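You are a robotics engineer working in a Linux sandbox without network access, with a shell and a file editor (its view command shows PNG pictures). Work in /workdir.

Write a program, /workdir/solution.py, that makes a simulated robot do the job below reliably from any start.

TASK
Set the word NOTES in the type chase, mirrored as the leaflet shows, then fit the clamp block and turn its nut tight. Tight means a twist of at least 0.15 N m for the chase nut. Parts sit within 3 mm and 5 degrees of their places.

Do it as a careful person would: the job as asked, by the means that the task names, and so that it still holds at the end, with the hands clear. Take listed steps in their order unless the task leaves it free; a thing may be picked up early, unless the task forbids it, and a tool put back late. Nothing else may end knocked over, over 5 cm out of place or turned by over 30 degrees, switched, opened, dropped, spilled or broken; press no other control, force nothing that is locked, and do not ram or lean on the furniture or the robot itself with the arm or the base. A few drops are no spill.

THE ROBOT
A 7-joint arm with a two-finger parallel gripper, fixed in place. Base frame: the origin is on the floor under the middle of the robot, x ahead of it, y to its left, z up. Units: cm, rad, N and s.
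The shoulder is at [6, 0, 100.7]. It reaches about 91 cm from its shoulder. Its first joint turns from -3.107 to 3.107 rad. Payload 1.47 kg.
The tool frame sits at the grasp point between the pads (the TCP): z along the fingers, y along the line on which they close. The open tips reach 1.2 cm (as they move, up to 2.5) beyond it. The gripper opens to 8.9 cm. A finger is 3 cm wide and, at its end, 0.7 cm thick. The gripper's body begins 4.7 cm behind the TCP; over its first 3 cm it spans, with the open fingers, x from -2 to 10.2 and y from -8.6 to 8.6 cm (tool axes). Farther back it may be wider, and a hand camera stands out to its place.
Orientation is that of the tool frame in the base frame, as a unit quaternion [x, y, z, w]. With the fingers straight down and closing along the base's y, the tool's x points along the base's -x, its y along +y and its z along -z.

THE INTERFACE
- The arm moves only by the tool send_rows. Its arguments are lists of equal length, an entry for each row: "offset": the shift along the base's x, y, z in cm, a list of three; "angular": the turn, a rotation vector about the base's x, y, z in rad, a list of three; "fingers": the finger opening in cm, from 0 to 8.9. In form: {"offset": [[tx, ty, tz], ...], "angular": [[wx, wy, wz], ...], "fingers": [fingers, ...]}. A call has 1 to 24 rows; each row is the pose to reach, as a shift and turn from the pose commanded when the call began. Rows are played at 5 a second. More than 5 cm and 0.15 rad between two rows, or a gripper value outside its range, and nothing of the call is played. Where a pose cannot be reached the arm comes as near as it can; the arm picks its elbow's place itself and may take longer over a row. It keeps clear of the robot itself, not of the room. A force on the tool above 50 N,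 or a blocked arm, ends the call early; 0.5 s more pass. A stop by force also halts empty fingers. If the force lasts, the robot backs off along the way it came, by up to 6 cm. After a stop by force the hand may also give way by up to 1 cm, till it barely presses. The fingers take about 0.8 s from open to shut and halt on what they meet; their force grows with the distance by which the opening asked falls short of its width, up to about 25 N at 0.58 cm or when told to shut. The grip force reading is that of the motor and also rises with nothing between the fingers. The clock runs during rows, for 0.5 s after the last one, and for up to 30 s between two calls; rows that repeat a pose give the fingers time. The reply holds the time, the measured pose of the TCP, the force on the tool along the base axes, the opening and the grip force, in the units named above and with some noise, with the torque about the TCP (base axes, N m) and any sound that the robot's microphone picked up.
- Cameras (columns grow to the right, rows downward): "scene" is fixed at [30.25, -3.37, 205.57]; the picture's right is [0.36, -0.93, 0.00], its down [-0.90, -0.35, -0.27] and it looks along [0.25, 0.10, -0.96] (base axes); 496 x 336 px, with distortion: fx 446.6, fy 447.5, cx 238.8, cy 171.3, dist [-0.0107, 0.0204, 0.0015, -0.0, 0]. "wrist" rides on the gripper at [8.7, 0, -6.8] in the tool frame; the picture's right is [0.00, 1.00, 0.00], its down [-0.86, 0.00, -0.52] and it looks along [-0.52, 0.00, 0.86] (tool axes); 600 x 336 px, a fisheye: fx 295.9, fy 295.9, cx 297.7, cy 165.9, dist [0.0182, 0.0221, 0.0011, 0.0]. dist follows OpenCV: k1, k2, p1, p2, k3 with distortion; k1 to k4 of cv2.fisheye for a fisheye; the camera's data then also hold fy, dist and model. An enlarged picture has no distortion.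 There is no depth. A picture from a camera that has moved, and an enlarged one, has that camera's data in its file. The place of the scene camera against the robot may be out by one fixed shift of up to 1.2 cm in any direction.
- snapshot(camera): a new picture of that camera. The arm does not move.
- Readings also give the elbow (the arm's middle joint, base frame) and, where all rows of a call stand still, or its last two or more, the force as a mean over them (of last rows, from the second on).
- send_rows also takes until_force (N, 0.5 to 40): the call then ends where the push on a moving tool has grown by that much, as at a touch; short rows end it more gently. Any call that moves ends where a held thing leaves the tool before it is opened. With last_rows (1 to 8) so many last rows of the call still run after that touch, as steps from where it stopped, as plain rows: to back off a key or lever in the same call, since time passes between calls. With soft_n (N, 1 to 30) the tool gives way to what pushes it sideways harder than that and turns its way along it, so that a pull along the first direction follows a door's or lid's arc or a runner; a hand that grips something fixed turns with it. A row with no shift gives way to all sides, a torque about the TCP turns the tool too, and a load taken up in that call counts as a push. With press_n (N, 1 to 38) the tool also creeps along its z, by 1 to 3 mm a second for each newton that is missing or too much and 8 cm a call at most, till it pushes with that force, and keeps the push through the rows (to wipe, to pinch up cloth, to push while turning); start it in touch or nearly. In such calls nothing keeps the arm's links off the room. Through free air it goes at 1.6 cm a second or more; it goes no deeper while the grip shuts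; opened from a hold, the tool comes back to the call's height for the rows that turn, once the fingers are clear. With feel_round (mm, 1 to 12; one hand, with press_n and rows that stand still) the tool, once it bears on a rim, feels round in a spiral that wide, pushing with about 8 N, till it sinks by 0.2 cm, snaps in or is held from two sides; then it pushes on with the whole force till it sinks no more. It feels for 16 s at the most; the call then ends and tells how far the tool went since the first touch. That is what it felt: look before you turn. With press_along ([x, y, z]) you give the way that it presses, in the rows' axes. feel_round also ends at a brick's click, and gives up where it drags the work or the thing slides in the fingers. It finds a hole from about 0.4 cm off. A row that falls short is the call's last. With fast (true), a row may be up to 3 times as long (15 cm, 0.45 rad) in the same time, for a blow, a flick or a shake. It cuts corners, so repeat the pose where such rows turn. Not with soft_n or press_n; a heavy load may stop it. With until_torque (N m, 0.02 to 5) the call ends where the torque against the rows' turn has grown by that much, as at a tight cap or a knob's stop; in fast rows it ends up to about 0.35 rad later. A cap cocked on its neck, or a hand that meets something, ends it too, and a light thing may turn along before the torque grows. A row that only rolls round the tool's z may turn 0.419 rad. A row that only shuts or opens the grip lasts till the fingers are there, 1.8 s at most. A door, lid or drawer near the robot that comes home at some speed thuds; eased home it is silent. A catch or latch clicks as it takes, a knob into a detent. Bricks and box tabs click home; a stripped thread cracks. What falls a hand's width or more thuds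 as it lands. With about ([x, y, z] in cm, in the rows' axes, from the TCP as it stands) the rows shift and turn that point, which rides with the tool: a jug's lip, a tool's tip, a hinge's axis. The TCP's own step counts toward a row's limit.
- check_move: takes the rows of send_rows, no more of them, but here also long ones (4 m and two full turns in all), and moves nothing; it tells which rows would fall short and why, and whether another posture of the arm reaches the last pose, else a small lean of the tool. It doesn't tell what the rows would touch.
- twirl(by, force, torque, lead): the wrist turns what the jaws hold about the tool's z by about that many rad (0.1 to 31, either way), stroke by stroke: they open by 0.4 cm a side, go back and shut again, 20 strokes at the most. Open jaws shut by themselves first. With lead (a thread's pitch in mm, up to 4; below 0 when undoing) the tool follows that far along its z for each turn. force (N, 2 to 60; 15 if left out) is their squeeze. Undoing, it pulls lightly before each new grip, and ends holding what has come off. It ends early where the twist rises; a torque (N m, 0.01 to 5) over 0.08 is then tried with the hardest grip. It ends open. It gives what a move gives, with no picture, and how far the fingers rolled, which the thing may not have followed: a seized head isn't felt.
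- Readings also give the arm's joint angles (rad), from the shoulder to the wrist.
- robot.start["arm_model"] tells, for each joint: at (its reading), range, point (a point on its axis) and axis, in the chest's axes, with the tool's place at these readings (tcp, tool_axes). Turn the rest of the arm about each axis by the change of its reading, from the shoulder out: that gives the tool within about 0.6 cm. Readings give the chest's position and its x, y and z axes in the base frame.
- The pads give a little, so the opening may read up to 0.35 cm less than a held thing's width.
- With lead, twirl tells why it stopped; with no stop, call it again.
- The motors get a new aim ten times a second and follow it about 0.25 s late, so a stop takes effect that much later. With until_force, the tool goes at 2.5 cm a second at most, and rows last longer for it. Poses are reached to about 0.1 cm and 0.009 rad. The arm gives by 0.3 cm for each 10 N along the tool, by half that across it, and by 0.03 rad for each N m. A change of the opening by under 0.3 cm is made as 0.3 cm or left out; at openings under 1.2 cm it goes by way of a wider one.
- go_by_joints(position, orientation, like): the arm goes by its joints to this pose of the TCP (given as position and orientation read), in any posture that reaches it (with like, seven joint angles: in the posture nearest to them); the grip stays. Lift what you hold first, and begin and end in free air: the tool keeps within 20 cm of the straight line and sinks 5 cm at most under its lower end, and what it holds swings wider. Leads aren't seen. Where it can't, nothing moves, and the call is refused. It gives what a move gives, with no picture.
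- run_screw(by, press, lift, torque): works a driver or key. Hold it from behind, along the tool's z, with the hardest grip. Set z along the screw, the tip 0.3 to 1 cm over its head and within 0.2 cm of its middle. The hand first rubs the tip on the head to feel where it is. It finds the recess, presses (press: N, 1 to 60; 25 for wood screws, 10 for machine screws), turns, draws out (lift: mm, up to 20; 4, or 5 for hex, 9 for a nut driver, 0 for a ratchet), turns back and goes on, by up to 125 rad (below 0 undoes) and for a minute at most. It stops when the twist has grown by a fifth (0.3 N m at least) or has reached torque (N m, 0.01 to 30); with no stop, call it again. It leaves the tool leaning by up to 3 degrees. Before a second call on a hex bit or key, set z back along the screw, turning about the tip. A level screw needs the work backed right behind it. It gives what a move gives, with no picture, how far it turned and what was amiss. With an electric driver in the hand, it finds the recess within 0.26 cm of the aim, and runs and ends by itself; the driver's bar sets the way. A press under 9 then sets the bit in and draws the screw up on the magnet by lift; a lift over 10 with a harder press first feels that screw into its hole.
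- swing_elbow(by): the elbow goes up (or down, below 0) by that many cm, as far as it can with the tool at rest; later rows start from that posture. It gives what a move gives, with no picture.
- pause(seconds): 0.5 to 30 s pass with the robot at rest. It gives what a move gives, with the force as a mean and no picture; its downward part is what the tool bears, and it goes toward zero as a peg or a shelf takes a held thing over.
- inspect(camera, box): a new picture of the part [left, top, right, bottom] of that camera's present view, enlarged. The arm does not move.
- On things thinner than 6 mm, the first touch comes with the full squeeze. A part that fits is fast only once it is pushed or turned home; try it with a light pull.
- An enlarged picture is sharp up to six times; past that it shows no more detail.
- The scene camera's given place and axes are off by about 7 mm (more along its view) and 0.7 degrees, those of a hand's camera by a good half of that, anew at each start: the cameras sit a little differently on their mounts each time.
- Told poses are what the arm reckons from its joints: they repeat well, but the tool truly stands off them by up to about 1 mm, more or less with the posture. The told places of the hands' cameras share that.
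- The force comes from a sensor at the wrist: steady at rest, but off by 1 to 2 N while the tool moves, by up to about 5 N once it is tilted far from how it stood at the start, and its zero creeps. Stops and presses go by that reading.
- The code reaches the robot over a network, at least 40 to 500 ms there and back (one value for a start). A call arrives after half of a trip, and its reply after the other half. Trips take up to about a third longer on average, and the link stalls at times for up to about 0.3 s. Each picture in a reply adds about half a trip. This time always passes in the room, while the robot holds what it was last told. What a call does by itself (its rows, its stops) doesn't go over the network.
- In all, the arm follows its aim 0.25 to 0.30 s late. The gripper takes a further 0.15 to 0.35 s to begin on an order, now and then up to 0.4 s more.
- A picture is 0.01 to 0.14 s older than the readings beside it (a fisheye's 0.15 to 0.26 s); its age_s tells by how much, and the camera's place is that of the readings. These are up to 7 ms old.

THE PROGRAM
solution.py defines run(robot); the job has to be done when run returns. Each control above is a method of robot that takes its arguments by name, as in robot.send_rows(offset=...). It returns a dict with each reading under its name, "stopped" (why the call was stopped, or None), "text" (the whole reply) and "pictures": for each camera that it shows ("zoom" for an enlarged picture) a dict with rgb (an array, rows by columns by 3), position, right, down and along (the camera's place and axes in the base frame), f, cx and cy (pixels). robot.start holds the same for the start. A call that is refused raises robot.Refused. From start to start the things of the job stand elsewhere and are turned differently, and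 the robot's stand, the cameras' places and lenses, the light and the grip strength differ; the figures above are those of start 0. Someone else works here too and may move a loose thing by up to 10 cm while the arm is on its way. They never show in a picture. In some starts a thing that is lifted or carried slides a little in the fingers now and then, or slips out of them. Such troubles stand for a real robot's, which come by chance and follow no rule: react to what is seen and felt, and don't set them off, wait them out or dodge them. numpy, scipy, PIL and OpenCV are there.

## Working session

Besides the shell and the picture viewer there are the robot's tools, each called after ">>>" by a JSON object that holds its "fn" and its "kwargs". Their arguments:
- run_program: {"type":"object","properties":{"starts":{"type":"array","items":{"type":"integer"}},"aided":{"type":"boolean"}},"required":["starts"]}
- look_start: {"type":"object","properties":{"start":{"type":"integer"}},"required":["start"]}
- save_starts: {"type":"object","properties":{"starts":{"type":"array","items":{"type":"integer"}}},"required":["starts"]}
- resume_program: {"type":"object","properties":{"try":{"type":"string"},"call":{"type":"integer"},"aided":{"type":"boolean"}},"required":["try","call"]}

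Start 0 reads:
t: 0.0
position: [39.92, 35.47, 108.5]
orientation: [0.0, 1.0, 0.001, 0.0]
wrist_force: [0.0, 0.0, 0.0]
moment: [0.0, 0.0, 0.0]
grip_width: 8.88
grasp_force: 0.1
joint angles: [0.782, 0.044, 0.026, 1.653, 0.0, 1.445, -2.334]
elbow: [10.51, 4.69, 129.69]
chest position: [0.0, -0.01, 100.71]
chest axes: [[1.0, 0.0, 0.0], [0.0, 1.0, 0.0], [0.0, 0.0, 1.0]]
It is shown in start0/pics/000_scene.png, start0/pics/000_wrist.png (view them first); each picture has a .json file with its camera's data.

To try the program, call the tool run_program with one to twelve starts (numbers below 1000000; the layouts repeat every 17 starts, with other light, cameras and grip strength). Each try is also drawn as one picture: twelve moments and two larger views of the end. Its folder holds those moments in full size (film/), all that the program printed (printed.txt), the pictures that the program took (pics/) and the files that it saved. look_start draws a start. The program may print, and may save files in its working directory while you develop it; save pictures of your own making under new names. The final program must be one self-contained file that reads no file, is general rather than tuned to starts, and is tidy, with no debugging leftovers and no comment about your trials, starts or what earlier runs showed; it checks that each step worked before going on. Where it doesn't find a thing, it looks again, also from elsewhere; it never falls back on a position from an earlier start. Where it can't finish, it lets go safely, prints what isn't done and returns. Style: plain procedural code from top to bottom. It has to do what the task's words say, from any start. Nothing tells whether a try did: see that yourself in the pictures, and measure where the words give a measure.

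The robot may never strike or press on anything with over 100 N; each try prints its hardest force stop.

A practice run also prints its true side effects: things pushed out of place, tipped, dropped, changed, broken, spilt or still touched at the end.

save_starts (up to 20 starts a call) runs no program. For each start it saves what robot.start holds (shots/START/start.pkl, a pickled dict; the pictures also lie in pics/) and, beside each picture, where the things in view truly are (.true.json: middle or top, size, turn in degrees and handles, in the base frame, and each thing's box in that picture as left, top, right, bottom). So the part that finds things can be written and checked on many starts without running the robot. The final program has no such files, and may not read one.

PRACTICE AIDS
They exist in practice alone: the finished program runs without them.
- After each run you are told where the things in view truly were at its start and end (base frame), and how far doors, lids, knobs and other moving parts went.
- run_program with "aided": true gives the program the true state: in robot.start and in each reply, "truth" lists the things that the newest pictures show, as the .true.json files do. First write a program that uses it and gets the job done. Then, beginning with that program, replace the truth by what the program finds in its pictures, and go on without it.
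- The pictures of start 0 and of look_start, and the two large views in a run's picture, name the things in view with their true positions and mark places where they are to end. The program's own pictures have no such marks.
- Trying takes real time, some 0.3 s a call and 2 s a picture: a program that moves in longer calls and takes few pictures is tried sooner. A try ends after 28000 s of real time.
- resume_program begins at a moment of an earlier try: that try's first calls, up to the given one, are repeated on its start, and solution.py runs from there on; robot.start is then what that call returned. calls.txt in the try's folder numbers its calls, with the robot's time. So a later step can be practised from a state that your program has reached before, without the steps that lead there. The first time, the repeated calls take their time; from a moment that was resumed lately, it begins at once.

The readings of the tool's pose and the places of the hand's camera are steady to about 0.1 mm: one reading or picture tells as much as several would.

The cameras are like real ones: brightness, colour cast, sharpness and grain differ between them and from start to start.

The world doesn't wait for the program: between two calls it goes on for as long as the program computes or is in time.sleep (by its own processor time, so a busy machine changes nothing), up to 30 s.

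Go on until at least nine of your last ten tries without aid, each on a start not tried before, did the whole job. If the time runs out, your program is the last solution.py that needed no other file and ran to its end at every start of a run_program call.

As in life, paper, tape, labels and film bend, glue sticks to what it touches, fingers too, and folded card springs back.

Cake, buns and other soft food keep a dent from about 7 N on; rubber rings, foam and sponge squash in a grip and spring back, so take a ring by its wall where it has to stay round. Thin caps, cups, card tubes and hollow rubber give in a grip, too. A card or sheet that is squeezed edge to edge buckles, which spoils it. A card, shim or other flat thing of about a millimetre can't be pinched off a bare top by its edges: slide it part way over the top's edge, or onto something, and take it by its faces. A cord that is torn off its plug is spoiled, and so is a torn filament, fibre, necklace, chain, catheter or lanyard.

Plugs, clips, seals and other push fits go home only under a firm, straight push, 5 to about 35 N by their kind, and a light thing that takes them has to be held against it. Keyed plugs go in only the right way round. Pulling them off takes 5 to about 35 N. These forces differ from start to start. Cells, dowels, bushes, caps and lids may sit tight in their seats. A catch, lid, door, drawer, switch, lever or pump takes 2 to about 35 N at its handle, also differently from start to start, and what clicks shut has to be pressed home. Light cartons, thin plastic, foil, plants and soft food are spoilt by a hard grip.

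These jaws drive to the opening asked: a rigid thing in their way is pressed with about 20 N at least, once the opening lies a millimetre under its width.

```bash
cd /workdir; ls -laR . | head -50; cat start0/pics/*.json; nproc; free -g; python3 -c "import cv2, scipy, numpy; print(cv2.__version__, scipy.__version__, numpy.__version__)"; pip list 2>/dev/null
```

```text
.:
total 16
drwxr-xr-x  4 agent agent 4096 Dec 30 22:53 .
drwxr-xr-x 22 root  root  4096 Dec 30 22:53 ..
drwxr-xr-x  2 agent agent 4096 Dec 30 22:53 pics
drwxr-xr-x  3 agent agent 4096 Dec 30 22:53 start0

./pics:
total 8
drwxr-xr-x 2 agent agent 4096 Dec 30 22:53 .
drwxr-xr-x 4 agent agent 4096 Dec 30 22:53 ..

./start0:
total 12
drwxr-xr-x 3 agent agent 4096 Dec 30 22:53 .
drwxr-xr-x 4 agent agent 4096 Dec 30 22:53 ..
drwxr-xr-x 2 agent agent 4096 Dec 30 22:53 pics

./start0/pics:
total 544
drwxr-xr-x 2 agent agent   4096 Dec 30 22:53 .
drwxr-xr-x 3 agent agent   4096 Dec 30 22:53 ..
-rw-r--r-- 1 agent agent    272 Jan  1  1970 000_scene.json
-rw-r--r-- 1 agent agent 238818 Jan  1  1970 000_scene.png
-rw-r--r-- 1 agent agent    263 Jan  1  1970 000_wrist.json
-rw-r--r-- 1 agent agent 297550 Jan  1  1970 000_wrist.png
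{"position": [30.25, -3.37, 205.57], "right": [0.3616, -0.9323, 0.0], "down": [-0.8976, -0.3481, -0.2705], "along": [0.2522, 0.0978, -0.9627], "f": 446.6, "cx": 238.8, "cy": 171.3, "fy": 447.5, "dist": [-0.0107, 0.0204, 0.0015, -0.0, 0], "model": "radial", "age_s": 0.049}{"position": [31.28, 35.47, 115.15], "right": [0.0023, 1.0, 0.0017], "down": [0.8559, -0.0028, 0.517], "along": [0.517, 0.0004, -0.8559], "f": 295.9, "cx": 297.7, "cy": 165.9, "fy": 295.9, "dist": [0.0182, 0.0221, 0.0011, 0.0], "model": "fisheye", "age_s": 0.168}2
               total        used        free      shared  buff/cache   available
Mem:               3           0           3           0           0           3
Swap:              0           0           0
4.12.0 1.16.1 2.3.5
```

View /workdir/start0/pics/000_scene.png

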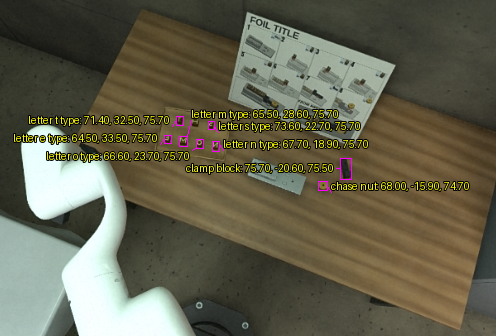

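View /workdir/start0/pics/000_wrist.png

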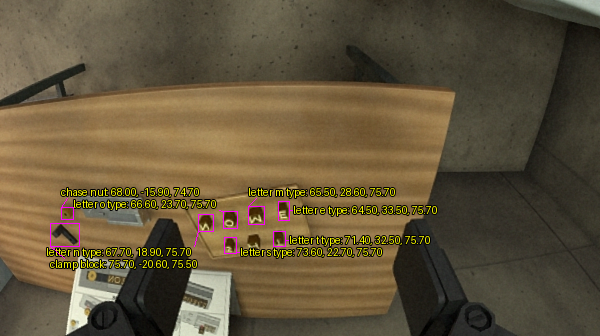

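>>> {"fn": "save_starts", "kwargs": {"starts": [0,1,2,3,4,5,6,7,8,9,10,11,12,13,14,15,16]}}

```text
shots/0: start.pkl, pics/000_scene.true.json, pics/000_wrist.true.json
shots/1: start.pkl, pics/000_scene.true.json, pics/000_wrist.true.json
shots/2: start.pkl, pics/000_scene.true.json, pics/000_wrist.true.json
shots/3: start.pkl, pics/000_scene.true.json, pics/000_wrist.true.json
shots/4: start.pkl, pics/000_scene.true.json, pics/000_wrist.true.json
shots/5: start.pkl, pics/000_scene.true.json, pics/000_wrist.true.json
shots/6: start.pkl, pics/000_scene.true.json, pics/000_wrist.true.json
shots/7: start.pkl, pics/000_scene.true.json, pics/000_wrist.true.json
shots/8: start.pkl, pics/000_scene.true.json, pics/000_wrist.true.json
shots/9: start.pkl, pics/000_scene.true.json, pics/000_wrist.true.json
shots/10: start.pkl, pics/000_scene.true.json, pics/000_wrist.true.json
shots/11: start.pkl, pics/000_scene.true.json, pics/000_wrist.true.json
shots/12: start.pkl, pics/000_scene.true.json, pics/000_wrist.true.json
shots/13: start.pkl, pics/000_scene.true.json, pics/000_wrist.true.json
shots/14: start.pkl, pics/000_scene.true.json, pics/000_wrist.true.json
shots/15: start.pkl, pics/000_scene.true.json, pics/000_wrist.true.json
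shots/16: start.pkl, pics/000_scene.true.json, pics/000_wrist.true.json
```

>>> {"fn": "look_start", "kwargs": {"start": 1}}

```text
t: 0.0
position: [40.27, 34.69, 100.06]
orientation: [0.0, 1.0, 0.0, 0.0]
wrist_force: [0.0, 0.0, 0.0]
moment: [0.0, 0.0, 0.0]
grip_width: 8.88
grasp_force: 0.0
joint angles: [0.74, 0.04, 0.052, 1.897, -0.002, 1.204, -2.349]
elbow: [10.6, 4.51, 129.79]
chest position: [-0.0, -0.02, 100.72]
chest axes: [[1.0, 0.0, 0.0], [0.0, 1.0, 0.0], [0.0, 0.0, 1.0]]
pictures: runs/002_start1/pics/000_scene.png, runs/002_start1/pics/000_wrist.png
```

```bash
cd /workdir; cat shots/0/pics/000_scene.true.json; echo; cat shots/0/pics/000_wrist.true.json; echo; python3 -c "
import pickle
d=pickle.load(open('shots/0/start.pkl','rb'))
for k,v in d.items():
    if k=='pictures':
        for c,p in v.items():
            print(c,{a:(b if a!='rgb' else b.shape) for a,b in p.items()})
    else: print(k,repr(v))
"
```

```text
{"time_s": 0.0, "things": [{"name": "letter s type", "centre": [73.6, 22.7, 75.7], "size": [1.2, 1.9, 2.3], "yaw": -77.0, "tilt": 0, "foot_top_z": [74.5, 76.8], "box": [208, 121, 214, 129]}, {"name": "letter e type", "centre": [64.5, 33.5, 75.7], "size": [1.4, 1.9, 2.3], "yaw": -77.0, "tilt": 0, "foot_top_z": [74.5, 76.8], "box": [164, 135, 171, 143]}, {"name": "letter t type", "centre": [71.4, 32.5, 75.7], "size": [1.6, 1.9, 2.3], "yaw": -77.0, "tilt": 0, "foot_top_z": [74.5, 76.8], "box": [176, 116, 183, 125]}, {"name": "letter o type", "centre": [66.6, 23.7, 75.7], "size": [1.8, 1.9, 2.3], "yaw": -77.0, "tilt": 0, "foot_top_z": [74.5, 76.8], "box": [196, 139, 203, 148]}, {"name": "letter n type", "centre": [67.7, 18.9, 75.7], "size": [1.7, 1.9, 2.3], "yaw": -77.0, "tilt": 0, "foot_top_z": [74.5, 76.8], "box": [212, 141, 219, 151]}, {"name":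 "clamp block", "centre": [75.7, -20.6, 75.5], "size": [6.2, 1.9, 3.0], "yaw": 28.0, "tilt": 0, "foot_top_z": [74.0, 77.0], "box": [340, 158, 351, 179]}, {"name": "chase nut", "centre": [68.0, -15.9, 74.7], "size": [2.5, 2.5, 1.5], "yaw": 85.0, "tilt": 0, "foot_top_z": [74.0, 75.5], "box": [318, 181, 327, 190]}, {"name": "letter m type", "centre": [65.5, 28.6, 75.7], "size": [2.2, 1.9, 2.3], "yaw": -77.0, "tilt": 0, "foot_top_z": [74.5, 76.8], "box": [179, 136, 187, 146]}]}
{"time_s": 0.0, "things": [{"name": "letter s type", "centre": [73.6, 22.7, 75.7], "size": [1.2, 1.9, 2.3], "yaw": -77.0, "tilt": 0, "foot_top_z": [74.5, 76.8], "box": [224, 237, 236, 253]}, {"name": "letter e type", "centre": [64.5, 33.5, 75.7], "size": [1.4, 1.9, 2.3], "yaw": -77.0, "tilt": 0, "foot_top_z": [74.5, 76.8], "box": [278, 201, 289, 220]}, {"name": "letter t type", "centre": [71.4, 32.5, 75.7], "size": [1.6, 1.9, 2.3], "yaw": -77.0, "tilt": 0, "foot_top_z": [74.5, 76.8], "box": [273, 231, 285, 246]}, {"name": "letter o type", "centre": [66.6, 23.7, 75.7], "size": [1.8, 1.9, 2.3], "yaw": -77.0, "tilt": 0, "foot_top_z": [74.5, 76.8], "box": [223, 211, 237, 228]}, {"name": "letter n type", "centre": [67.7, 18.9, 75.7], "size": [1.7, 1.9, 2.3], "yaw": -77.0, "tilt": 0, "foot_top_z": [74.5, 76.8], "box": [198, 214, 213, 231]}, {"name": "clamp block", "centre": [75.7, -20.6, 75.5], "size": [6.2, 1.9, 3.0], "yaw": 28.0, "tilt": 0, "foot_top_z": [74.0, 77.0], "box": [50, 223, 79, 246]}, {"name": "chase nut", "centre": [68.0, -15.9, 74.7], "size": [2.5, 2.5, 1.5], "yaw": 85.0, "tilt": 0, "foot_top_z": [74.0, 75.5], "box": [61, 207, 73, 219]}, {"name": "letter m type", "centre": [65.5, 28.6, 75.7], "size": [2.2, 1.9, 2.3], "yaw": -77.0, "tilt": 0, "foot_top_z": [74.5, 76.8], "box": [248, 206, 264,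 224]}]}
stopped None
text 't: 0.0\nposition: [39.92, 35.47, 108.5]\norientation: [0.0, 1.0, 0.001, 0.0]\nwrist_force: [0.0, 0.0, 0.0]\nmoment: [0.0, 0.0, 0.0]\ngrip_width: 8.88\ngrasp_force: 0.1\njoint angles: [0.782, 0.044, 0.026, 1.653, 0.0, 1.445, -2.334]\nelbow: [10.51, 4.69, 129.69]\nchest position: [0.0, -0.01, 100.71]\nchest axes: [[1.0, 0.0, 0.0], [0.0, 1.0, 0.0], [0.0, 0.0, 1.0]]'
t 0.0
position [39.92, 35.47, 108.5]
orientation [0.0, 1.0, 0.001, 0.0]
wrist_force [0.0, 0.0, 0.0]
moment [0.0, 0.0, 0.0]
grip_width 8.88
grasp_force 0.1
joint angles [0.782, 0.044, 0.026, 1.653, 0.0, 1.445, -2.334]
elbow [10.51, 4.69, 129.69]
chest position [0.0, -0.01, 100.71]
chest axes [[1.0, 0.0, 0.0], [0.0, 1.0, 0.0], [0.0, 0.0, 1.0]]
scene {'position': array([ 30.25,  -3.37, 205.57]), 'right': array([ 0.3616, -0.9323,  0.    ]), 'down': array([-0.8976, -0.3481, -0.2705]), 'along': array([ 0.2522,  0.0978, -0.9627]), 'f': 446.6, 'cx': 238.8, 'cy': 171.3, 'fy': 447.5, 'dist': array([-0.0107,  0.0204,  0.0015, -0.    ,  0.    ]), 'model': 'radial', 'age_s': 0.049, 'rgb': (336, 496, 3)}
wrist {'position': array([ 31.28,  35.47, 115.15]), 'right': array([0.0023, 1.    , 0.0017]), 'down': array([ 0.8559, -0.0028,  0.517 ]), 'along': array([ 5.170e-01,  4.000e-04, -8.559e-01]), 'f': 295.9, 'cx': 297.7, 'cy': 165.9, 'fy': 295.9, 'dist': array([0.0182, 0.0221, 0.0011, 0.    ]), 'model': 'fisheye', 'age_s': 0.168, 'rgb': (336, 600, 3)}
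arm_model {'at': [0.78278, 0.04311, 0.02566, 1.65265, -0.00087, 1.44478, -2.33333], 'range': [[-3.05433, 3.05433], [-2.02458, 2.05949], [-3.05433, 3.05433], [-0.05236, 3.15905], [-3.05433, 3.05433], [-1.65806, 3.10669], [-3.05433, 3.05433]], 'point': [[6.0, 0.0, 0.0], [6.0, 0.0, 0.0], [6.89, 0.89, 29.27], [10.52, 4.68, 29.05], [34.66, 29.95, 32.47], [34.66, 29.95, 32.47], [39.92, 35.46, 22.78]], 'axis': [[0.0, 0.0, 1.0], [-0.7052, 0.709, 0.0], [0.0305, 0.0304, 0.9991], [-0.7231, 0.6908, 0.0011], [0.6853, 0.7175, -0.1246], [-0.7232, 0.6907, 0.0003], [0.0005, 0.001, -1.0]], 'slides': [False, False, False, False, False, False, False], 'tcp': [39.92, 35.47, 7.8], 'tool_axes': [[-1.0, 0.0, -0.0005], [0.0, 1.0, 0.001], [0.0005, 0.001, -1.0]]}
```

View /workdir/runs/002_start1/pics/000_scene.png

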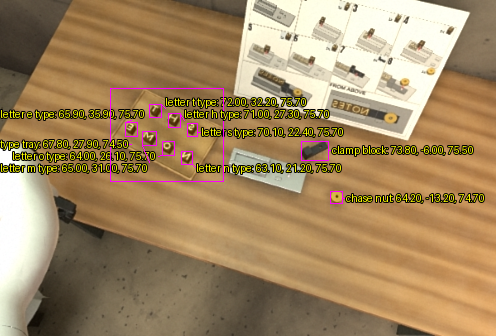

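```bash
cd /workdir; cat > mont.py <<'E'
import pickle, json, numpy as np, cv2
for cam in ['scene','wrist']:
    ims=[]
    for s in range(17):
        d=pickle.load(open(f'shots/{s}/start.pkl','rb'))
        im=d['pictures'][cam]['rgb'][:,:,::-1].copy()
        cv2.putText(im,str(s),(5,25),0,0.9,(0,0,255),2)
        ims.append(im)
    print(set(i.shape for i in ims))
    ims.append(ims[0]*0)
    for k in range(2):
        rows=[np.hstack(ims[k*9+r*3:k*9+r*3+3]) for r in range(3)]
        cv2.imwrite(f'pics/m_{cam}{k}.png',np.vstack(rows))
for s in range(17):
    d=pickle.load(open(f'shots/{s}/start.pkl','rb'))
    print('---',s,d['position'],d['orientation'],d['joint angles'],d['chest position'], d['pictures']['scene']['position'], d['pictures']['scene']['f'], d['pictures']['wrist']['f'])
    th={}
    for cam in ['wrist','scene']:
        for t in json.load(open(f'shots/{s}/pics/000_{cam}.true.json'))['things']:
            th[t['name']]=t
    for n,t in sorted(th.items()):
        print('   ',n,t['centre'],t['size'],t['yaw'],t['foot_top_z'],{k:v for k,v in t.items() if k not in('name','centre','size','yaw','tilt','foot_top_z','box')})
E
python3 mont.py
```

```text
{(336, 496, 3)}
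{(336, 600, 3)}
--- 0 [39.92, 35.47, 108.5] [0.0, 1.0, 0.001, 0.0] [0.782, 0.044, 0.026, 1.653, 0.0, 1.445, -2.334] [0.0, -0.01, 100.71] [ 30.25  -3.37 205.57] 446.6 295.9
    chase nut [68.0, -15.9, 74.7] [2.5, 2.5, 1.5] 85.0 [74.0, 75.5] {}
    clamp block [75.7, -20.6, 75.5] [6.2, 1.9, 3.0] 28.0 [74.0, 77.0] {}
    letter e type [64.5, 33.5, 75.7] [1.4, 1.9, 2.3] -77.0 [74.5, 76.8] {}
    letter m type [65.5, 28.6, 75.7] [2.2, 1.9, 2.3] -77.0 [74.5, 76.8] {}
    letter n type [67.7, 18.9, 75.7] [1.7, 1.9, 2.3] -77.0 [74.5, 76.8] {}
    letter o type [66.6, 23.7, 75.7] [1.8, 1.9, 2.3] -77.0 [74.5, 76.8] {}
    letter s type [73.6, 22.7, 75.7] [1.2, 1.9, 2.3] -77.0 [74.5, 76.8] {}
    letter t type [71.4, 32.5, 75.7] [1.6, 1.9, 2.3] -77.0 [74.5, 76.8] {}
--- 1 [40.27, 34.69, 100.06] [0.0, 1.0, 0.0, 0.0] [0.74, 0.04, 0.052, 1.897, -0.002, 1.204, -2.349] [-0.0, -0.02, 100.72] [ 31.89  -2.34 168.27] 438.7 295.9
    chase nut [64.2, -13.2, 74.7] [2.5, 2.5, 1.5] -137.0 [74.0, 75.5] {}
    clamp block [73.8, -6.0, 75.5] [6.2, 1.9, 3.0] -44.0 [74.0, 77.0] {}
    letter e type [65.9, 35.9, 75.7] [1.4, 1.9, 2.3] -101.0 [74.5, 76.8] {}
    letter h type [71.0, 27.3, 75.7] [2.0, 1.9, 2.3] -101.0 [74.5, 76.8] {}
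    letter m type [65.0, 31.0, 75.7] [2.2, 1.9, 2.3] -101.0 [74.5, 76.8] {}
    letter n type [63.1, 21.2, 75.7] [1.7, 1.9, 2.3] -101.0 [74.5, 76.8] {}
    letter o type [64.0, 26.1, 75.7] [1.8, 1.9, 2.3] -101.0 [74.5, 76.8] {}
    letter s type [70.1, 22.4, 75.7] [1.2, 1.9, 2.3] -101.0 [74.5, 76.8] {}
    letter t type [72.0, 32.2, 75.7] [1.6, 1.9, 2.3] -101.0 [74.5, 76.8] {}
    type tray [67.8, 27.9, 74.5] [22.0, 15.0, 1.1] -101.0 [74.0, 75.1] {}
--- 2 [44.51, -12.63, 100.86] [-0.002, 1.0, 0.0, -0.001] [-1.801, -0.81, 1.114, 2.117, 0.709, 1.487, 2.215] [0.0, -0.01, 100.69] [ 26.91  27.02 164.16] 321.2 295.9
    chase nut [59.8, -9.8, 74.7] [2.5, 2.5, 1.5] 74.0 [74.0, 75.5] {}
    clamp block [46.0, -21.1, 75.5] [6.2, 1.9, 3.0] -24.0 [74.0, 77.0] {}
    leaflet [76.8, -0.7, 87.3] [42.0, 19.3, 26.5] -89.0 [74.0, 100.5] {}
    letter e type [38.3, 26.6, 75.7] [1.4, 1.9, 2.3] -60.0 [74.5, 76.8] {}
    letter h type [47.8, 23.3, 75.7] [2.0, 1.9, 2.3] -60.0 [74.5, 76.8] {}
    letter m type [40.8, 22.2, 75.7] [2.2, 1.9, 2.3] -60.0 [74.5, 76.8] {}
    letter n type [45.7, 13.6, 75.7] [1.7, 1.9, 2.3] -60.0 [74.5, 76.8] {}
    letter o type [43.3, 17.9, 75.7] [1.8, 1.9, 2.3] -60.0 [74.5, 76.8] {}
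    letter s type [50.2, 19.0, 75.7] [1.2, 1.9, 2.3] -60.0 [74.5, 76.8] {}
    letter t type [45.3, 27.7, 75.7] [1.6, 1.9, 2.3] -60.0 [74.5, 76.8] {}
    type chase [50.8, -2.0, 75.8] [17.0, 6.0, 3.6] -90.0 [74.0, 77.6] {}
    type tray [44.9, 21.7, 74.5] [22.0, 15.0, 1.1] -60.0 [74.0, 75.1] {}
--- 3 [34.26, 12.2, 100.41] [0.0, 1.0, -0.001, 0.0] [1.073, -0.691, -0.522, 2.449, -0.333, 1.33, -2.403] [0.0, 0.02, 100.71] [ 40.5   15.74 171.73] 379.3 295.9
    chase nut [78.4, 11.7, 74.7] [2.5, 2.5, 1.5] 31.0 [74.0, 75.5] {}
    clamp block [64.2, -8.8, 75.5] [6.2, 1.9, 3.0] -149.0 [74.0, 77.0] {}
    letter e type [59.9, 38.6, 75.7] [1.4, 1.9, 2.3] -104.0 [74.5, 76.8] {}
    letter h type [64.4, 29.7, 75.7] [2.0, 1.9, 2.3] -104.0 [74.5, 76.8] {}
    letter m type [58.7, 33.7, 75.7] [2.2, 1.9, 2.3] -104.0 [74.5, 76.8] {}
    letter n type [56.2, 24.0, 75.7] [1.7, 1.9, 2.3] -104.0 [74.5, 76.8] {}
    letter o type [57.4, 28.9, 75.7] [1.8, 1.9, 2.3] -104.0 [74.5, 76.8] {}
    letter s type [63.2, 24.8, 75.7] [1.2, 1.9, 2.3] -104.0 [74.5, 76.8] {}
    letter t type [65.7, 34.5, 75.7] [1.6, 1.9, 2.3] -104.0 [74.5, 76.8] {}
    type chase [70.8, 8.0, 75.8] [17.0, 6.0, 3.6] -90.0 [74.0, 77.6] {}
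    type tray [61.2, 30.5, 74.5] [22.0, 15.0, 1.1] -104.0 [74.0, 75.1] {}
--- 4 [39.37, -24.35, 107.49] [0.0, 1.0, 0.0, 0.0] [-0.696, -0.223, 0.058, 1.969, 0.014, 1.398, 2.499] [-0.0, -0.01, 100.69] [ 33.97   9.17 169.84] 446.6 295.9
    chase nut [58.0, -13.3, 74.7] [2.5, 2.5, 1.5] 170.0 [74.0, 75.5] {}
    clamp block [56.0, 3.5, 75.5] [6.2, 1.9, 3.0] -122.0 [74.0, 77.0] {}
    letter e type [66.7, 20.3, 75.7] [1.4, 1.9, 2.3] -74.0 [74.5, 76.8] {}
    letter n type [70.8, 5.9, 75.7] [1.7, 1.9, 2.3] -74.0 [74.5, 76.8] {}
    letter o type [69.5, 10.7, 75.7] [1.8, 1.9, 2.3] -74.0 [74.5, 76.8] {}
    letter s type [76.5, 10.1, 75.7] [1.2, 1.9, 2.3] -74.0 [74.5, 76.8] {}
    letter t type [73.7, 19.7, 75.7] [1.6, 1.9, 2.3] -74.0 [74.5, 76.8] {}
--- 5 [44.48, -12.75, 103.69] [0.0, 1.0, 0.0, 0.0] [-1.778, -0.754, 1.07, 2.053, 0.644, 1.524, 2.255] [-0.01, -0.0, 100.71] [ 30.21   7.74 165.51] 361.9 295.9
    chase nut [49.9, -10.0, 74.7] [2.5, 2.5, 1.5] 16.0 [74.0, 75.5] {}
    clamp block [62.1, -28.2, 75.5] [6.2, 1.9, 3.0] -139.0 [74.0, 77.0] {}
    letter e type [47.2, 24.3, 75.7] [1.4, 1.9, 2.3] -59.0 [74.5, 76.8] {}
    letter m type [49.8, 20.0, 75.7] [2.2, 1.9, 2.3] -59.0 [74.5, 76.8] {}
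    letter n type [54.9, 11.4, 75.7] [1.7, 1.9, 2.3] -59.0 [74.5, 76.8] {}
    letter o type [52.4, 15.7, 75.7] [1.8, 1.9, 2.3] -59.0 [74.5, 76.8] {}
    letter s type [59.3, 17.0, 75.7] [1.2, 1.9, 2.3] -59.0 [74.5, 76.8] {}
    letter t type [54.2, 25.5, 75.7] [1.6, 1.9, 2.3] -59.0 [74.5, 76.8] {}
    type chase [60.8, -7.0, 75.8] [17.0, 6.0, 3.6] -90.0 [74.0, 77.6] {}
    type tray [53.9, 19.5, 74.5] [22.0, 15.0, 1.1] -59.0 [74.0, 75.1] {}
--- 6 [46.01, -5.54, 106.63] [-0.003, 1.0, -0.002, -0.001] [-1.658, -0.806, 1.038, 1.97, 0.668, 1.637, 2.398] [0.01, 0.0, 100.7] [ 30.89  17.48 172.31] 387.0 295.9
    chase nut [45.1, -10.3, 74.7] [2.5, 2.5, 1.5] -43.0 [74.0, 75.5] {}
    clamp block [70.1, -2.9, 75.5] [6.2, 1.9, 3.0] -124.0 [74.0, 77.0] {}
    letter e type [55.3, 28.4, 75.7] [1.4, 1.9, 2.3] -87.0 [74.5, 76.8] {}
    letter h type [62.4, 21.3, 75.7] [2.0, 1.9, 2.3] -87.0 [74.5, 76.8] {}
    letter m type [55.6, 23.4, 75.7] [2.2, 1.9, 2.3] -87.0 [74.5, 76.8] {}
    letter n type [56.2, 13.4, 75.7] [1.7, 1.9, 2.3] -87.0 [74.5, 76.8] {}
    letter o type [55.9, 18.4, 75.7] [1.8, 1.9, 2.3] -87.0 [74.5, 76.8] {}
    letter s type [62.7, 16.3, 75.7] [1.2, 1.9, 2.3] -87.0 [74.5, 76.8] {}
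    letter t type [62.1, 26.3, 75.7] [1.6, 1.9, 2.3] -87.0 [74.5, 76.8] {}
    type chase [60.8, -2.0, 75.8] [17.0, 6.0, 3.6] -90.0 [74.0, 77.6] {}
    type tray [59.1, 21.1, 74.5] [22.0, 15.0, 1.1] -87.0 [74.0, 75.1] {}
--- 7 [45.89, -6.23, 108.97] [0.0, 1.0, 0.0, 0.0] [-1.672, -0.761, 1.018, 1.904, 0.632, 1.677, 2.412] [-0.0, -0.01, 100.7] [ 23.05   7.   202.44] 446.6 295.9
    chase nut [71.4, -4.8, 74.7] [2.5, 2.5, 1.5] -156.0 [74.0, 75.5] {}
    clamp block [57.3, -34.2, 75.5] [6.2, 1.9, 3.0] 90.0 [74.0, 77.0] {}
    letter e type [48.6, 24.9, 75.7] [1.4, 1.9, 2.3] -94.0 [74.5, 76.8] {}
    letter h type [54.7, 17.0, 75.7] [2.0, 1.9, 2.3] -94.0 [74.5, 76.8] {}
    letter m type [48.3, 19.9, 75.7] [2.2, 1.9, 2.3] -94.0 [74.5, 76.8] {}
    letter n type [47.6, 9.9, 75.7] [1.7, 1.9, 2.3] -94.0 [74.5, 76.8] {}
    letter o type [48.0, 14.9, 75.7] [1.8, 1.9, 2.3] -94.0 [74.5, 76.8] {}
    letter s type [54.4, 12.0, 75.7] [1.2, 1.9, 2.3] -94.0 [74.5, 76.8] {}
    letter t type [55.1, 22.0, 75.7] [1.6, 1.9, 2.3] -94.0 [74.5, 76.8] {}
    type chase [60.8, -7.0, 75.8] [17.0, 6.0, 3.6] -90.0 [74.0, 77.6] {}
    type tray [51.4, 17.2, 74.5] [22.0, 15.0, 1.1] -94.0 [74.0, 75.1] {}
--- 8 [50.2, 0.79, 109.29] [0.0, 1.0, 0.0, 0.0] [1.571, -0.553, -1.18, 1.785, -0.508, 1.585, -2.7] [-0.0, -0.0, 100.69] [ 45.75  12.49 169.8 ] 399.6 295.9
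    chase nut [54.2, -14.4, 74.7] [2.5, 2.5, 1.5] -84.0 [74.0, 75.5] {}
    clamp block [72.2, -30.9, 75.5] [6.2, 1.9, 3.0] -46.0 [74.0, 77.0] {}
    letter e type [70.8, 25.5, 75.7] [1.4, 1.9, 2.3] -96.0 [74.5, 76.8] {}
    letter m type [70.3, 20.5, 75.7] [2.2, 1.9, 2.3] -96.0 [74.5, 76.8] {}
    letter n type [69.3, 10.6, 75.7] [1.7, 1.9, 2.3] -96.0 [74.5, 76.8] {}
    letter o type [69.8, 15.6, 75.7] [1.8, 1.9, 2.3] -96.0 [74.5, 76.8] {}
    letter s type [76.1, 12.4, 75.7] [1.2, 1.9, 2.3] -96.0 [74.5, 76.8] {}
    letter t type [77.1, 22.4, 75.7] [1.6, 1.9, 2.3] -96.0 [74.5, 76.8] {}
    type chase [70.8, -7.0, 75.8] [17.0, 6.0, 3.6] -90.0 [74.0, 77.6] {}
--- 9 [36.74, 38.73, 108.99] [0.0, 1.0, 0.0, 0.0] [0.895, 0.059, 0.005, 1.618, 0.0, 1.464, -2.241] [-0.01, -0.02, 100.69] [ 37.71  12.78 173.98] 327.5 295.9
    chase nut [63.6, -24.0, 74.7] [2.5, 2.5, 1.5] 102.0 [74.0, 75.5] {}
    clamp block [53.3, -2.2, 75.5] [6.2, 1.9, 3.0] -124.0 [74.0, 77.0] {}
    letter e type [50.5, 34.6, 75.7] [1.4, 1.9, 2.3] -80.0 [74.5, 76.8] {}
    letter h type [58.2, 28.3, 75.7] [2.0, 1.9, 2.3] -80.0 [74.5, 76.8] {}
    letter m type [51.3, 29.6, 75.7] [2.2, 1.9, 2.3] -80.0 [74.5, 76.8] {}
    letter n type [53.0, 19.8, 75.7] [1.7, 1.9, 2.3] -80.0 [74.5, 76.8] {}
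    letter o type [52.2, 24.7, 75.7] [1.8, 1.9, 2.3] -80.0 [74.5, 76.8] {}
    letter s type [59.1, 23.3, 75.7] [1.2, 1.9, 2.3] -80.0 [74.5, 76.8] {}
    letter t type [57.4, 33.2, 75.7] [1.6, 1.9, 2.3] -80.0 [74.5, 76.8] {}
    type tray [55.0, 27.7, 74.5] [22.0, 15.0, 1.1] -80.0 [74.0, 75.1] {}
--- 10 [27.7, 43.29, 108.24] [0.0, 1.0, 0.0, 0.0] [1.1, 0.021, 0.007, 1.686, 0.0, 1.435, -2.035] [-0.01, -0.0, 100.7] [ 33.68  14.89 175.87] 446.6 295.9
    chase nut [69.2, -12.3, 74.7] [2.5, 2.5, 1.5] 168.0 [74.0, 75.5] {}
    clamp block [57.0, -9.3, 75.5] [6.2, 1.9, 3.0] 67.0 [74.0, 77.0] {}
    letter e type [56.0, 38.2, 75.7] [1.4, 1.9, 2.3] -78.0 [74.5, 76.8] {}
    letter m type [57.0, 33.3, 75.7] [2.2, 1.9, 2.3] -78.0 [74.5, 76.8] {}
    letter n type [59.0, 23.5, 75.7] [1.7, 1.9, 2.3] -78.0 [74.5, 76.8] {}
    letter o type [58.0, 28.4, 75.7] [1.8, 1.9, 2.3] -78.0 [74.5, 76.8] {}
    letter s type [65.0, 27.3, 75.7] [1.2, 1.9, 2.3] -78.0 [74.5, 76.8] {}
    letter t type [62.9, 37.1, 75.7] [1.6, 1.9, 2.3] -78.0 [74.5, 76.8] {}
--- 11 [22.1, 48.43, 101.09] [0.001, 1.0, -0.001, 0.0] [1.243, 0.113, 0.009, 1.778, -0.002, 1.253, -1.89] [0.0, 0.01, 100.69] [ 41.92   9.56 170.35] 446.6 295.9
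    chase nut [79.4, 38.8, 74.7] [2.5, 2.5, 1.5] -118.0 [74.0, 75.5] {}
    clamp block [58.4, 21.8, 75.5] [6.2, 1.9, 3.0] -146.0 [74.0, 77.0] {}
    letter e type [23.1, 61.1, 75.7] [1.4, 1.9, 2.3] -53.0 [74.5, 76.8] {}
    letter h type [32.9, 59.1, 75.7] [2.0, 1.9, 2.3] -53.0 [74.5, 76.8] {}
    letter m type [26.1, 57.1, 75.7] [2.2, 1.9, 2.3] -53.0 [74.5, 76.8] {}
    letter n type [32.1, 49.1, 75.7] [1.7, 1.9, 2.3] -53.0 [74.5, 76.8] {}
    letter o type [29.1, 53.1, 75.7] [1.8, 1.9, 2.3] -53.0 [74.5, 76.8] {}
    letter s type [35.9, 55.1, 75.7] [1.2, 1.9, 2.3] -53.0 [74.5, 76.8] {}
    letter t type [29.9, 63.1, 75.7] [1.6, 1.9, 2.3] -53.0 [74.5, 76.8] {}
    type chase [51.5, 41.6, 75.8] [17.0, 6.0, 3.6] -45.0 [74.0, 77.6] {}
    type tray [30.3, 57.1, 74.5] [22.0, 15.0, 1.1] -53.0 [74.0, 75.1] {}
--- 12 [44.31, 2.57, 99.11] [0.001, 1.0, 0.0, 0.002] [1.443, -0.815, -1.059, 2.231, -0.698, 1.428, -2.466] [0.0, -0.01, 100.69] [ 10.98 -14.93 196.63] 446.6 295.9
    chase nut [62.4, -17.5, 74.7] [2.5, 2.5, 1.5] 110.0 [74.0, 75.5] {}
    clamp block [51.3, 4.7, 75.5] [6.2, 1.9, 3.0] -56.0 [74.0, 77.0] {}
    leaflet [81.4, 8.9, 87.3] [42.0, 19.3, 26.5] -74.0 [74.0, 100.5] {}
    letter e type [45.9, 36.6, 75.7] [1.4, 1.9, 2.3] -95.0 [74.5, 76.8] {}
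    letter h type [51.9, 28.6, 75.7] [2.0, 1.9, 2.3] -95.0 [74.5, 76.8] {}
    letter m type [45.5, 31.6, 75.7] [2.2, 1.9, 2.3] -95.0 [74.5, 76.8] {}
    letter n type [44.6, 21.7, 75.7] [1.7, 1.9, 2.3] -95.0 [74.5, 76.8] {}
    letter o type [45.1, 26.7, 75.7] [1.8, 1.9, 2.3] -95.0 [74.5, 76.8] {}
    letter s type [51.4, 23.6, 75.7] [1.2, 1.9, 2.3] -95.0 [74.5, 76.8] {}
    letter t type [52.3, 33.6, 75.7] [1.6, 1.9, 2.3] -95.0 [74.5, 76.8] {}
    type chase [60.8, 3.0, 75.8] [17.0, 6.0, 3.6] -90.0 [74.0, 77.6] {}
    type tray [48.6, 28.9, 74.5] [22.0, 15.0, 1.1] -95.0 [74.0, 75.1] {}
--- 13 [39.99, 5.64, 103.62] [0.001, 1.0, 0.0, 0.0] [1.426, -0.873, -0.867, 2.232, -0.625, 1.567, -2.36] [-0.0, -0.01, 100.68] [ 24.33  25.41 165.23] 415.5 295.9
    chase nut [67.8, 2.2, 74.7] [2.5, 2.5, 1.5] -165.0 [74.0, 75.5] {}
    clamp block [47.4, 2.4, 75.5] [6.2, 1.9, 3.0] 0.0 [74.0, 77.0] {}
    letter e type [57.1, 33.5, 75.7] [1.4, 1.9, 2.3] -101.0 [74.5, 76.8] {}
    letter h type [62.2, 24.9, 75.7] [2.0, 1.9, 2.3] -101.0 [74.5, 76.8] {}
    letter m type [56.2, 28.6, 75.7] [2.2, 1.9, 2.3] -101.0 [74.5, 76.8] {}
    letter n type [54.3, 18.8, 75.7] [1.7, 1.9, 2.3] -101.0 [74.5, 76.8] {}
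    letter o type [55.2, 23.7, 75.7] [1.8, 1.9, 2.3] -101.0 [74.5, 76.8] {}
    letter s type [61.2, 20.0, 75.7] [1.2, 1.9, 2.3] -101.0 [74.5, 76.8] {}
    letter t type [63.1, 29.8, 75.7] [1.6, 1.9, 2.3] -101.0 [74.5, 76.8] {}
    type chase [60.8, -2.0, 75.8] [17.0, 6.0, 3.6] -90.0 [74.0, 77.6] {}
    type tray [58.9, 25.5, 74.5] [22.0, 15.0, 1.1] -101.0 [74.0, 75.1] {}
--- 14 [41.13, -1.67, 104.95] [0.0, 1.0, 0.0, 0.0] [1.283, -0.885, -0.885, 2.171, -0.642, 1.618, -2.552] [-0.0, 0.0, 100.68] [-14.62  87.65 161.03] 446.6 295.9
    chase nut [64.9, -3.5, 74.7] [2.5, 2.5, 1.5] -137.0 [74.0, 75.5] {}
    clamp block [39.5, 9.4, 75.5] [6.2, 1.9, 3.0] -68.0 [74.0, 77.0] {}
    leaflet [80.2, 1.6, 87.3] [42.0, 19.3, 26.5] -88.0 [74.0, 100.5] {}
    letter e type [55.7, 43.3, 75.7] [1.4, 1.9, 2.3] -112.0 [74.5, 76.8] {}
    letter n type [50.0, 29.4, 75.7] [1.7, 1.9, 2.3] -112.0 [74.5, 76.8] {}
    letter o type [51.9, 34.0, 75.7] [1.8, 1.9, 2.3] -112.0 [74.5, 76.8] {}
    letter s type [57.1, 29.2, 75.7] [1.2, 1.9, 2.3] -112.0 [74.5, 76.8] {}
    letter t type [60.9, 38.4, 75.7] [1.6, 1.9, 2.3] -112.0 [74.5, 76.8] {}
    type chase [55.8, 8.0, 75.8] [17.0, 6.0, 3.6] -90.0 [74.0, 77.6] {}
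--- 15 [45.08, -10.62, 98.84] [-0.001, 1.0, 0.0, 0.0] [-1.785, -0.878, 1.145, 2.157, 0.78, 1.482, 2.22] [-0.01, 0.01, 100.71] [ 41.55 -15.86 167.73] 326.7 295.9
    chase nut [58.5, -24.0, 74.7] [2.5, 2.5, 1.5] 76.0 [74.0, 75.5] {}
    clamp block [64.3, -29.4, 75.5] [6.2, 1.9, 3.0] 94.0 [74.0, 77.0] {}
    letter e type [61.8, 26.4, 75.7] [1.4, 1.9, 2.3] -106.0 [74.5, 76.8] {}
    letter h type [66.1, 17.4, 75.7] [2.0, 1.9, 2.3] -106.0 [74.5, 76.8] {}
    letter m type [60.4, 21.6, 75.7] [2.2, 1.9, 2.3] -106.0 [74.5, 76.8] {}
    letter n type [57.7, 12.0, 75.7] [1.7, 1.9, 2.3] -106.0 [74.5, 76.8] {}
    letter o type [59.1, 16.8, 75.7] [1.8, 1.9, 2.3] -106.0 [74.5, 76.8] {}
    letter s type [64.8, 12.6, 75.7] [1.2, 1.9, 2.3] -106.0 [74.5, 76.8] {}
    letter t type [67.5, 22.2, 75.7] [1.6, 1.9, 2.3] -106.0 [74.5, 76.8] {}
    type chase [60.8, -7.0, 75.8] [17.0, 6.0, 3.6] -90.0 [74.0, 77.6] {}
    type tray [62.9, 18.3, 74.5] [22.0, 15.0, 1.1] -106.0 [74.0, 75.1] {}
--- 16 [38.78, 36.67, 106.15] [0.003, 1.0, 0.001, -0.002] [0.836, 0.042, 0.005, 1.719, 0.003, 1.381, -2.295] [-0.01, 0.0, 100.71] [ 36.35   8.44 170.84] 446.6 295.9
    chase nut [57.0, -0.7, 74.7] [2.5, 2.5, 1.5] -86.0 [74.0, 75.5] {}
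    clamp block [66.9, -22.9, 75.5] [6.2, 1.9, 3.0] -59.0 [74.0, 77.0] {}
    letter e type [60.4, 27.9, 75.7] [1.4, 1.9, 2.3] -98.0 [74.5, 76.8] {}
    letter h type [65.9, 19.5, 75.7] [2.0, 1.9, 2.3] -98.0 [74.5, 76.8] {}
    letter m type [59.7, 22.9, 75.7] [2.2, 1.9, 2.3] -98.0 [74.5, 76.8] {}
    letter n type [58.3, 13.0, 75.7] [1.7, 1.9, 2.3] -98.0 [74.5, 76.8] {}
    letter o type [59.0, 18.0, 75.7] [1.8, 1.9, 2.3] -98.0 [74.5, 76.8] {}
    letter s type [65.2, 14.6, 75.7] [1.2, 1.9, 2.3] -98.0 [74.5, 76.8] {}
    letter t type [66.6, 24.5, 75.7] [1.6, 1.9, 2.3] -98.0 [74.5, 76.8] {}
    type tray [62.6, 20.0, 74.5] [22.0, 15.0, 1.1] -98.0 [74.0, 75.1] {}
```

View /workdir/pics/m_scene0.png

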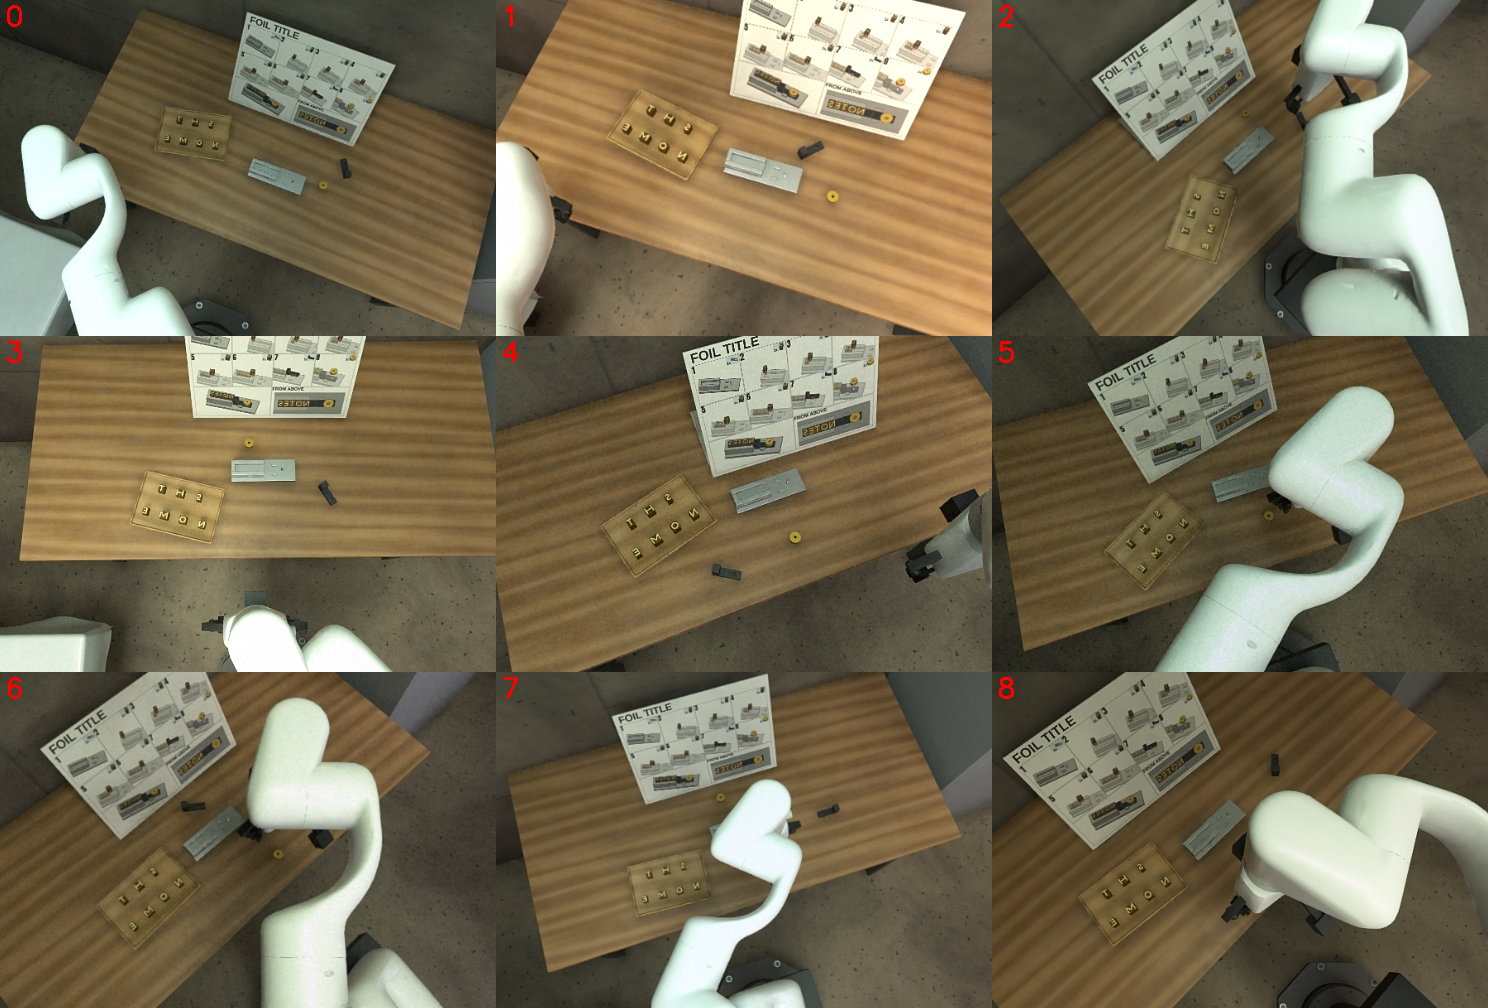

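View /workdir/pics/m_scene1.png

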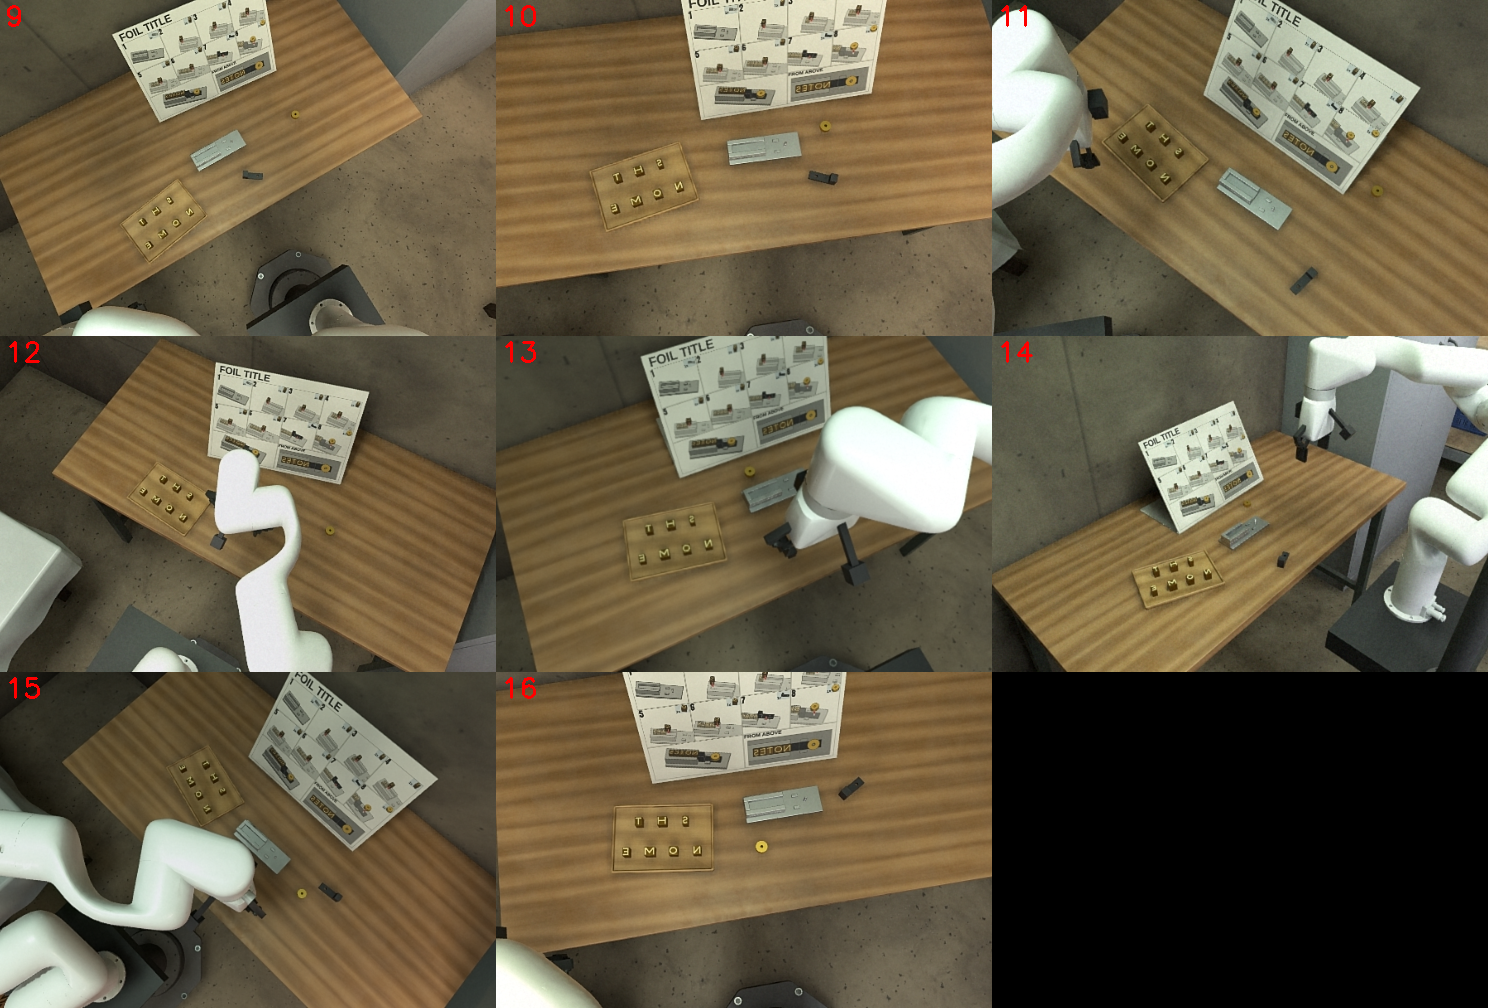

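```bash
cd /workdir; mkdir -p dev; cat > dev/base.py <<'E'
import numpy as np, cv2, pickle
from scipy.spatial.transform import Rotation as Rot

def down(yaw):
    return Rot.from_euler('z', yaw).as_matrix() @ np.diag([-1., 1., -1.])

class Arm:
    def __init__(s, robot):
        s.r = robot; s.last = robot.start
        s.p = np.array(robot.start['position'], float)
        s.R = Rot.from_quat(robot.start['orientation']).as_matrix()
        s.g = 8.9
    def go(s, p=None, R=None, g=None, step=4.0, hold=0, **kw):
        p = s.p if p is None else np.array(p, float)
        R = s.R if R is None else R
        g = s.g if g is None else g
        d = p - s.p; w = Rot.from_matrix(R @ s.R.T).as_rotvec()
        n = int(max(1, np.ceil(np.linalg.norm(d) / step), np.ceil(np.linalg.norm(w) / 0.14)))
        fr = [(i + 1) / n for i in range(n)] + [1.0] * hold
        done = 0
        while fr:
            ch, fr = fr[:24], fr[24:]
            s.last = s.r.send_rows(offset=[list(d * (f - done)) for f in ch], angular=[list(w * (f - done)) for f in ch], fingers=[g] * len(ch), **kw)
            done = ch[-1]
            if s.last['stopped']:
                print('stopped', s.last['stopped']); 
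                s.p = np.array(s.last['position']); s.R = Rot.from_quat(s.last['orientation']).as_matrix(); s.g = g
                return s.last
        s.p, s.R, s.g = p, R, g
        return s.last

def proj(c, P):
    d = np.atleast_2d(P) - c['position']
    x, y, z = d @ c['right'], d @ c['down'], d @ c['along']
    m = c.get('model')
    if m == 'fisheye':
        r = np.hypot(x, y); th = np.arctan2(r, z); k = c['dist']
        t = th * (1 + k[0]*th**2 + k[1]*th**4 + k[2]*th**6 + k[3]*th**8)
        u, v = t * x / np.maximum(r, 1e-9), t * y / np.maximum(r, 1e-9)
    else:
        u, v = x / z, y / z
    return np.stack([c['cx'] + c['f'] * u, c['cy'] + c.get('fy', c['f']) * v], -1)

def zoom(robot, cam, c, P, half):
    u, v = proj(c, np.array(P, float))[0]
    return robot.inspect(camera=cam, box=[int(u - half[0]), int(v - half[1]), int(u + half[0]), int(v + half[1])])
E
cat > dev/e1.py <<'E'
def run(robot):
    a = Arm(robot)
    sc = robot.start['scene']
    print(robot.start['truth'])
    r = robot.inspect(camera='scene', box=[235, 0, 470, 140]); print(r['text']); print({k:(v if k!='rgb' else v.shape) for k,v in r['pictures']['zoom'].items()})
    r = robot.inspect(camera='scene', box=[240, 60, 345, 125])
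    r = robot.inspect(camera='scene', box=[320, 75, 425, 140])
    r = robot.inspect(camera='scene', box=[340, 40, 440, 100])
    r = robot.inspect(camera='scene', box=[220, 135, 350, 210])
    r = a.go([60, 8, 95], down(0)); print(r['text'], r.keys(), r['pictures'].keys()); print(r['truth'])
    r = robot.snapshot(camera='wrist'); print(r['truth'])
E
cat dev/base.py dev/e1.py > solution.py
```

```text
(no output)
```

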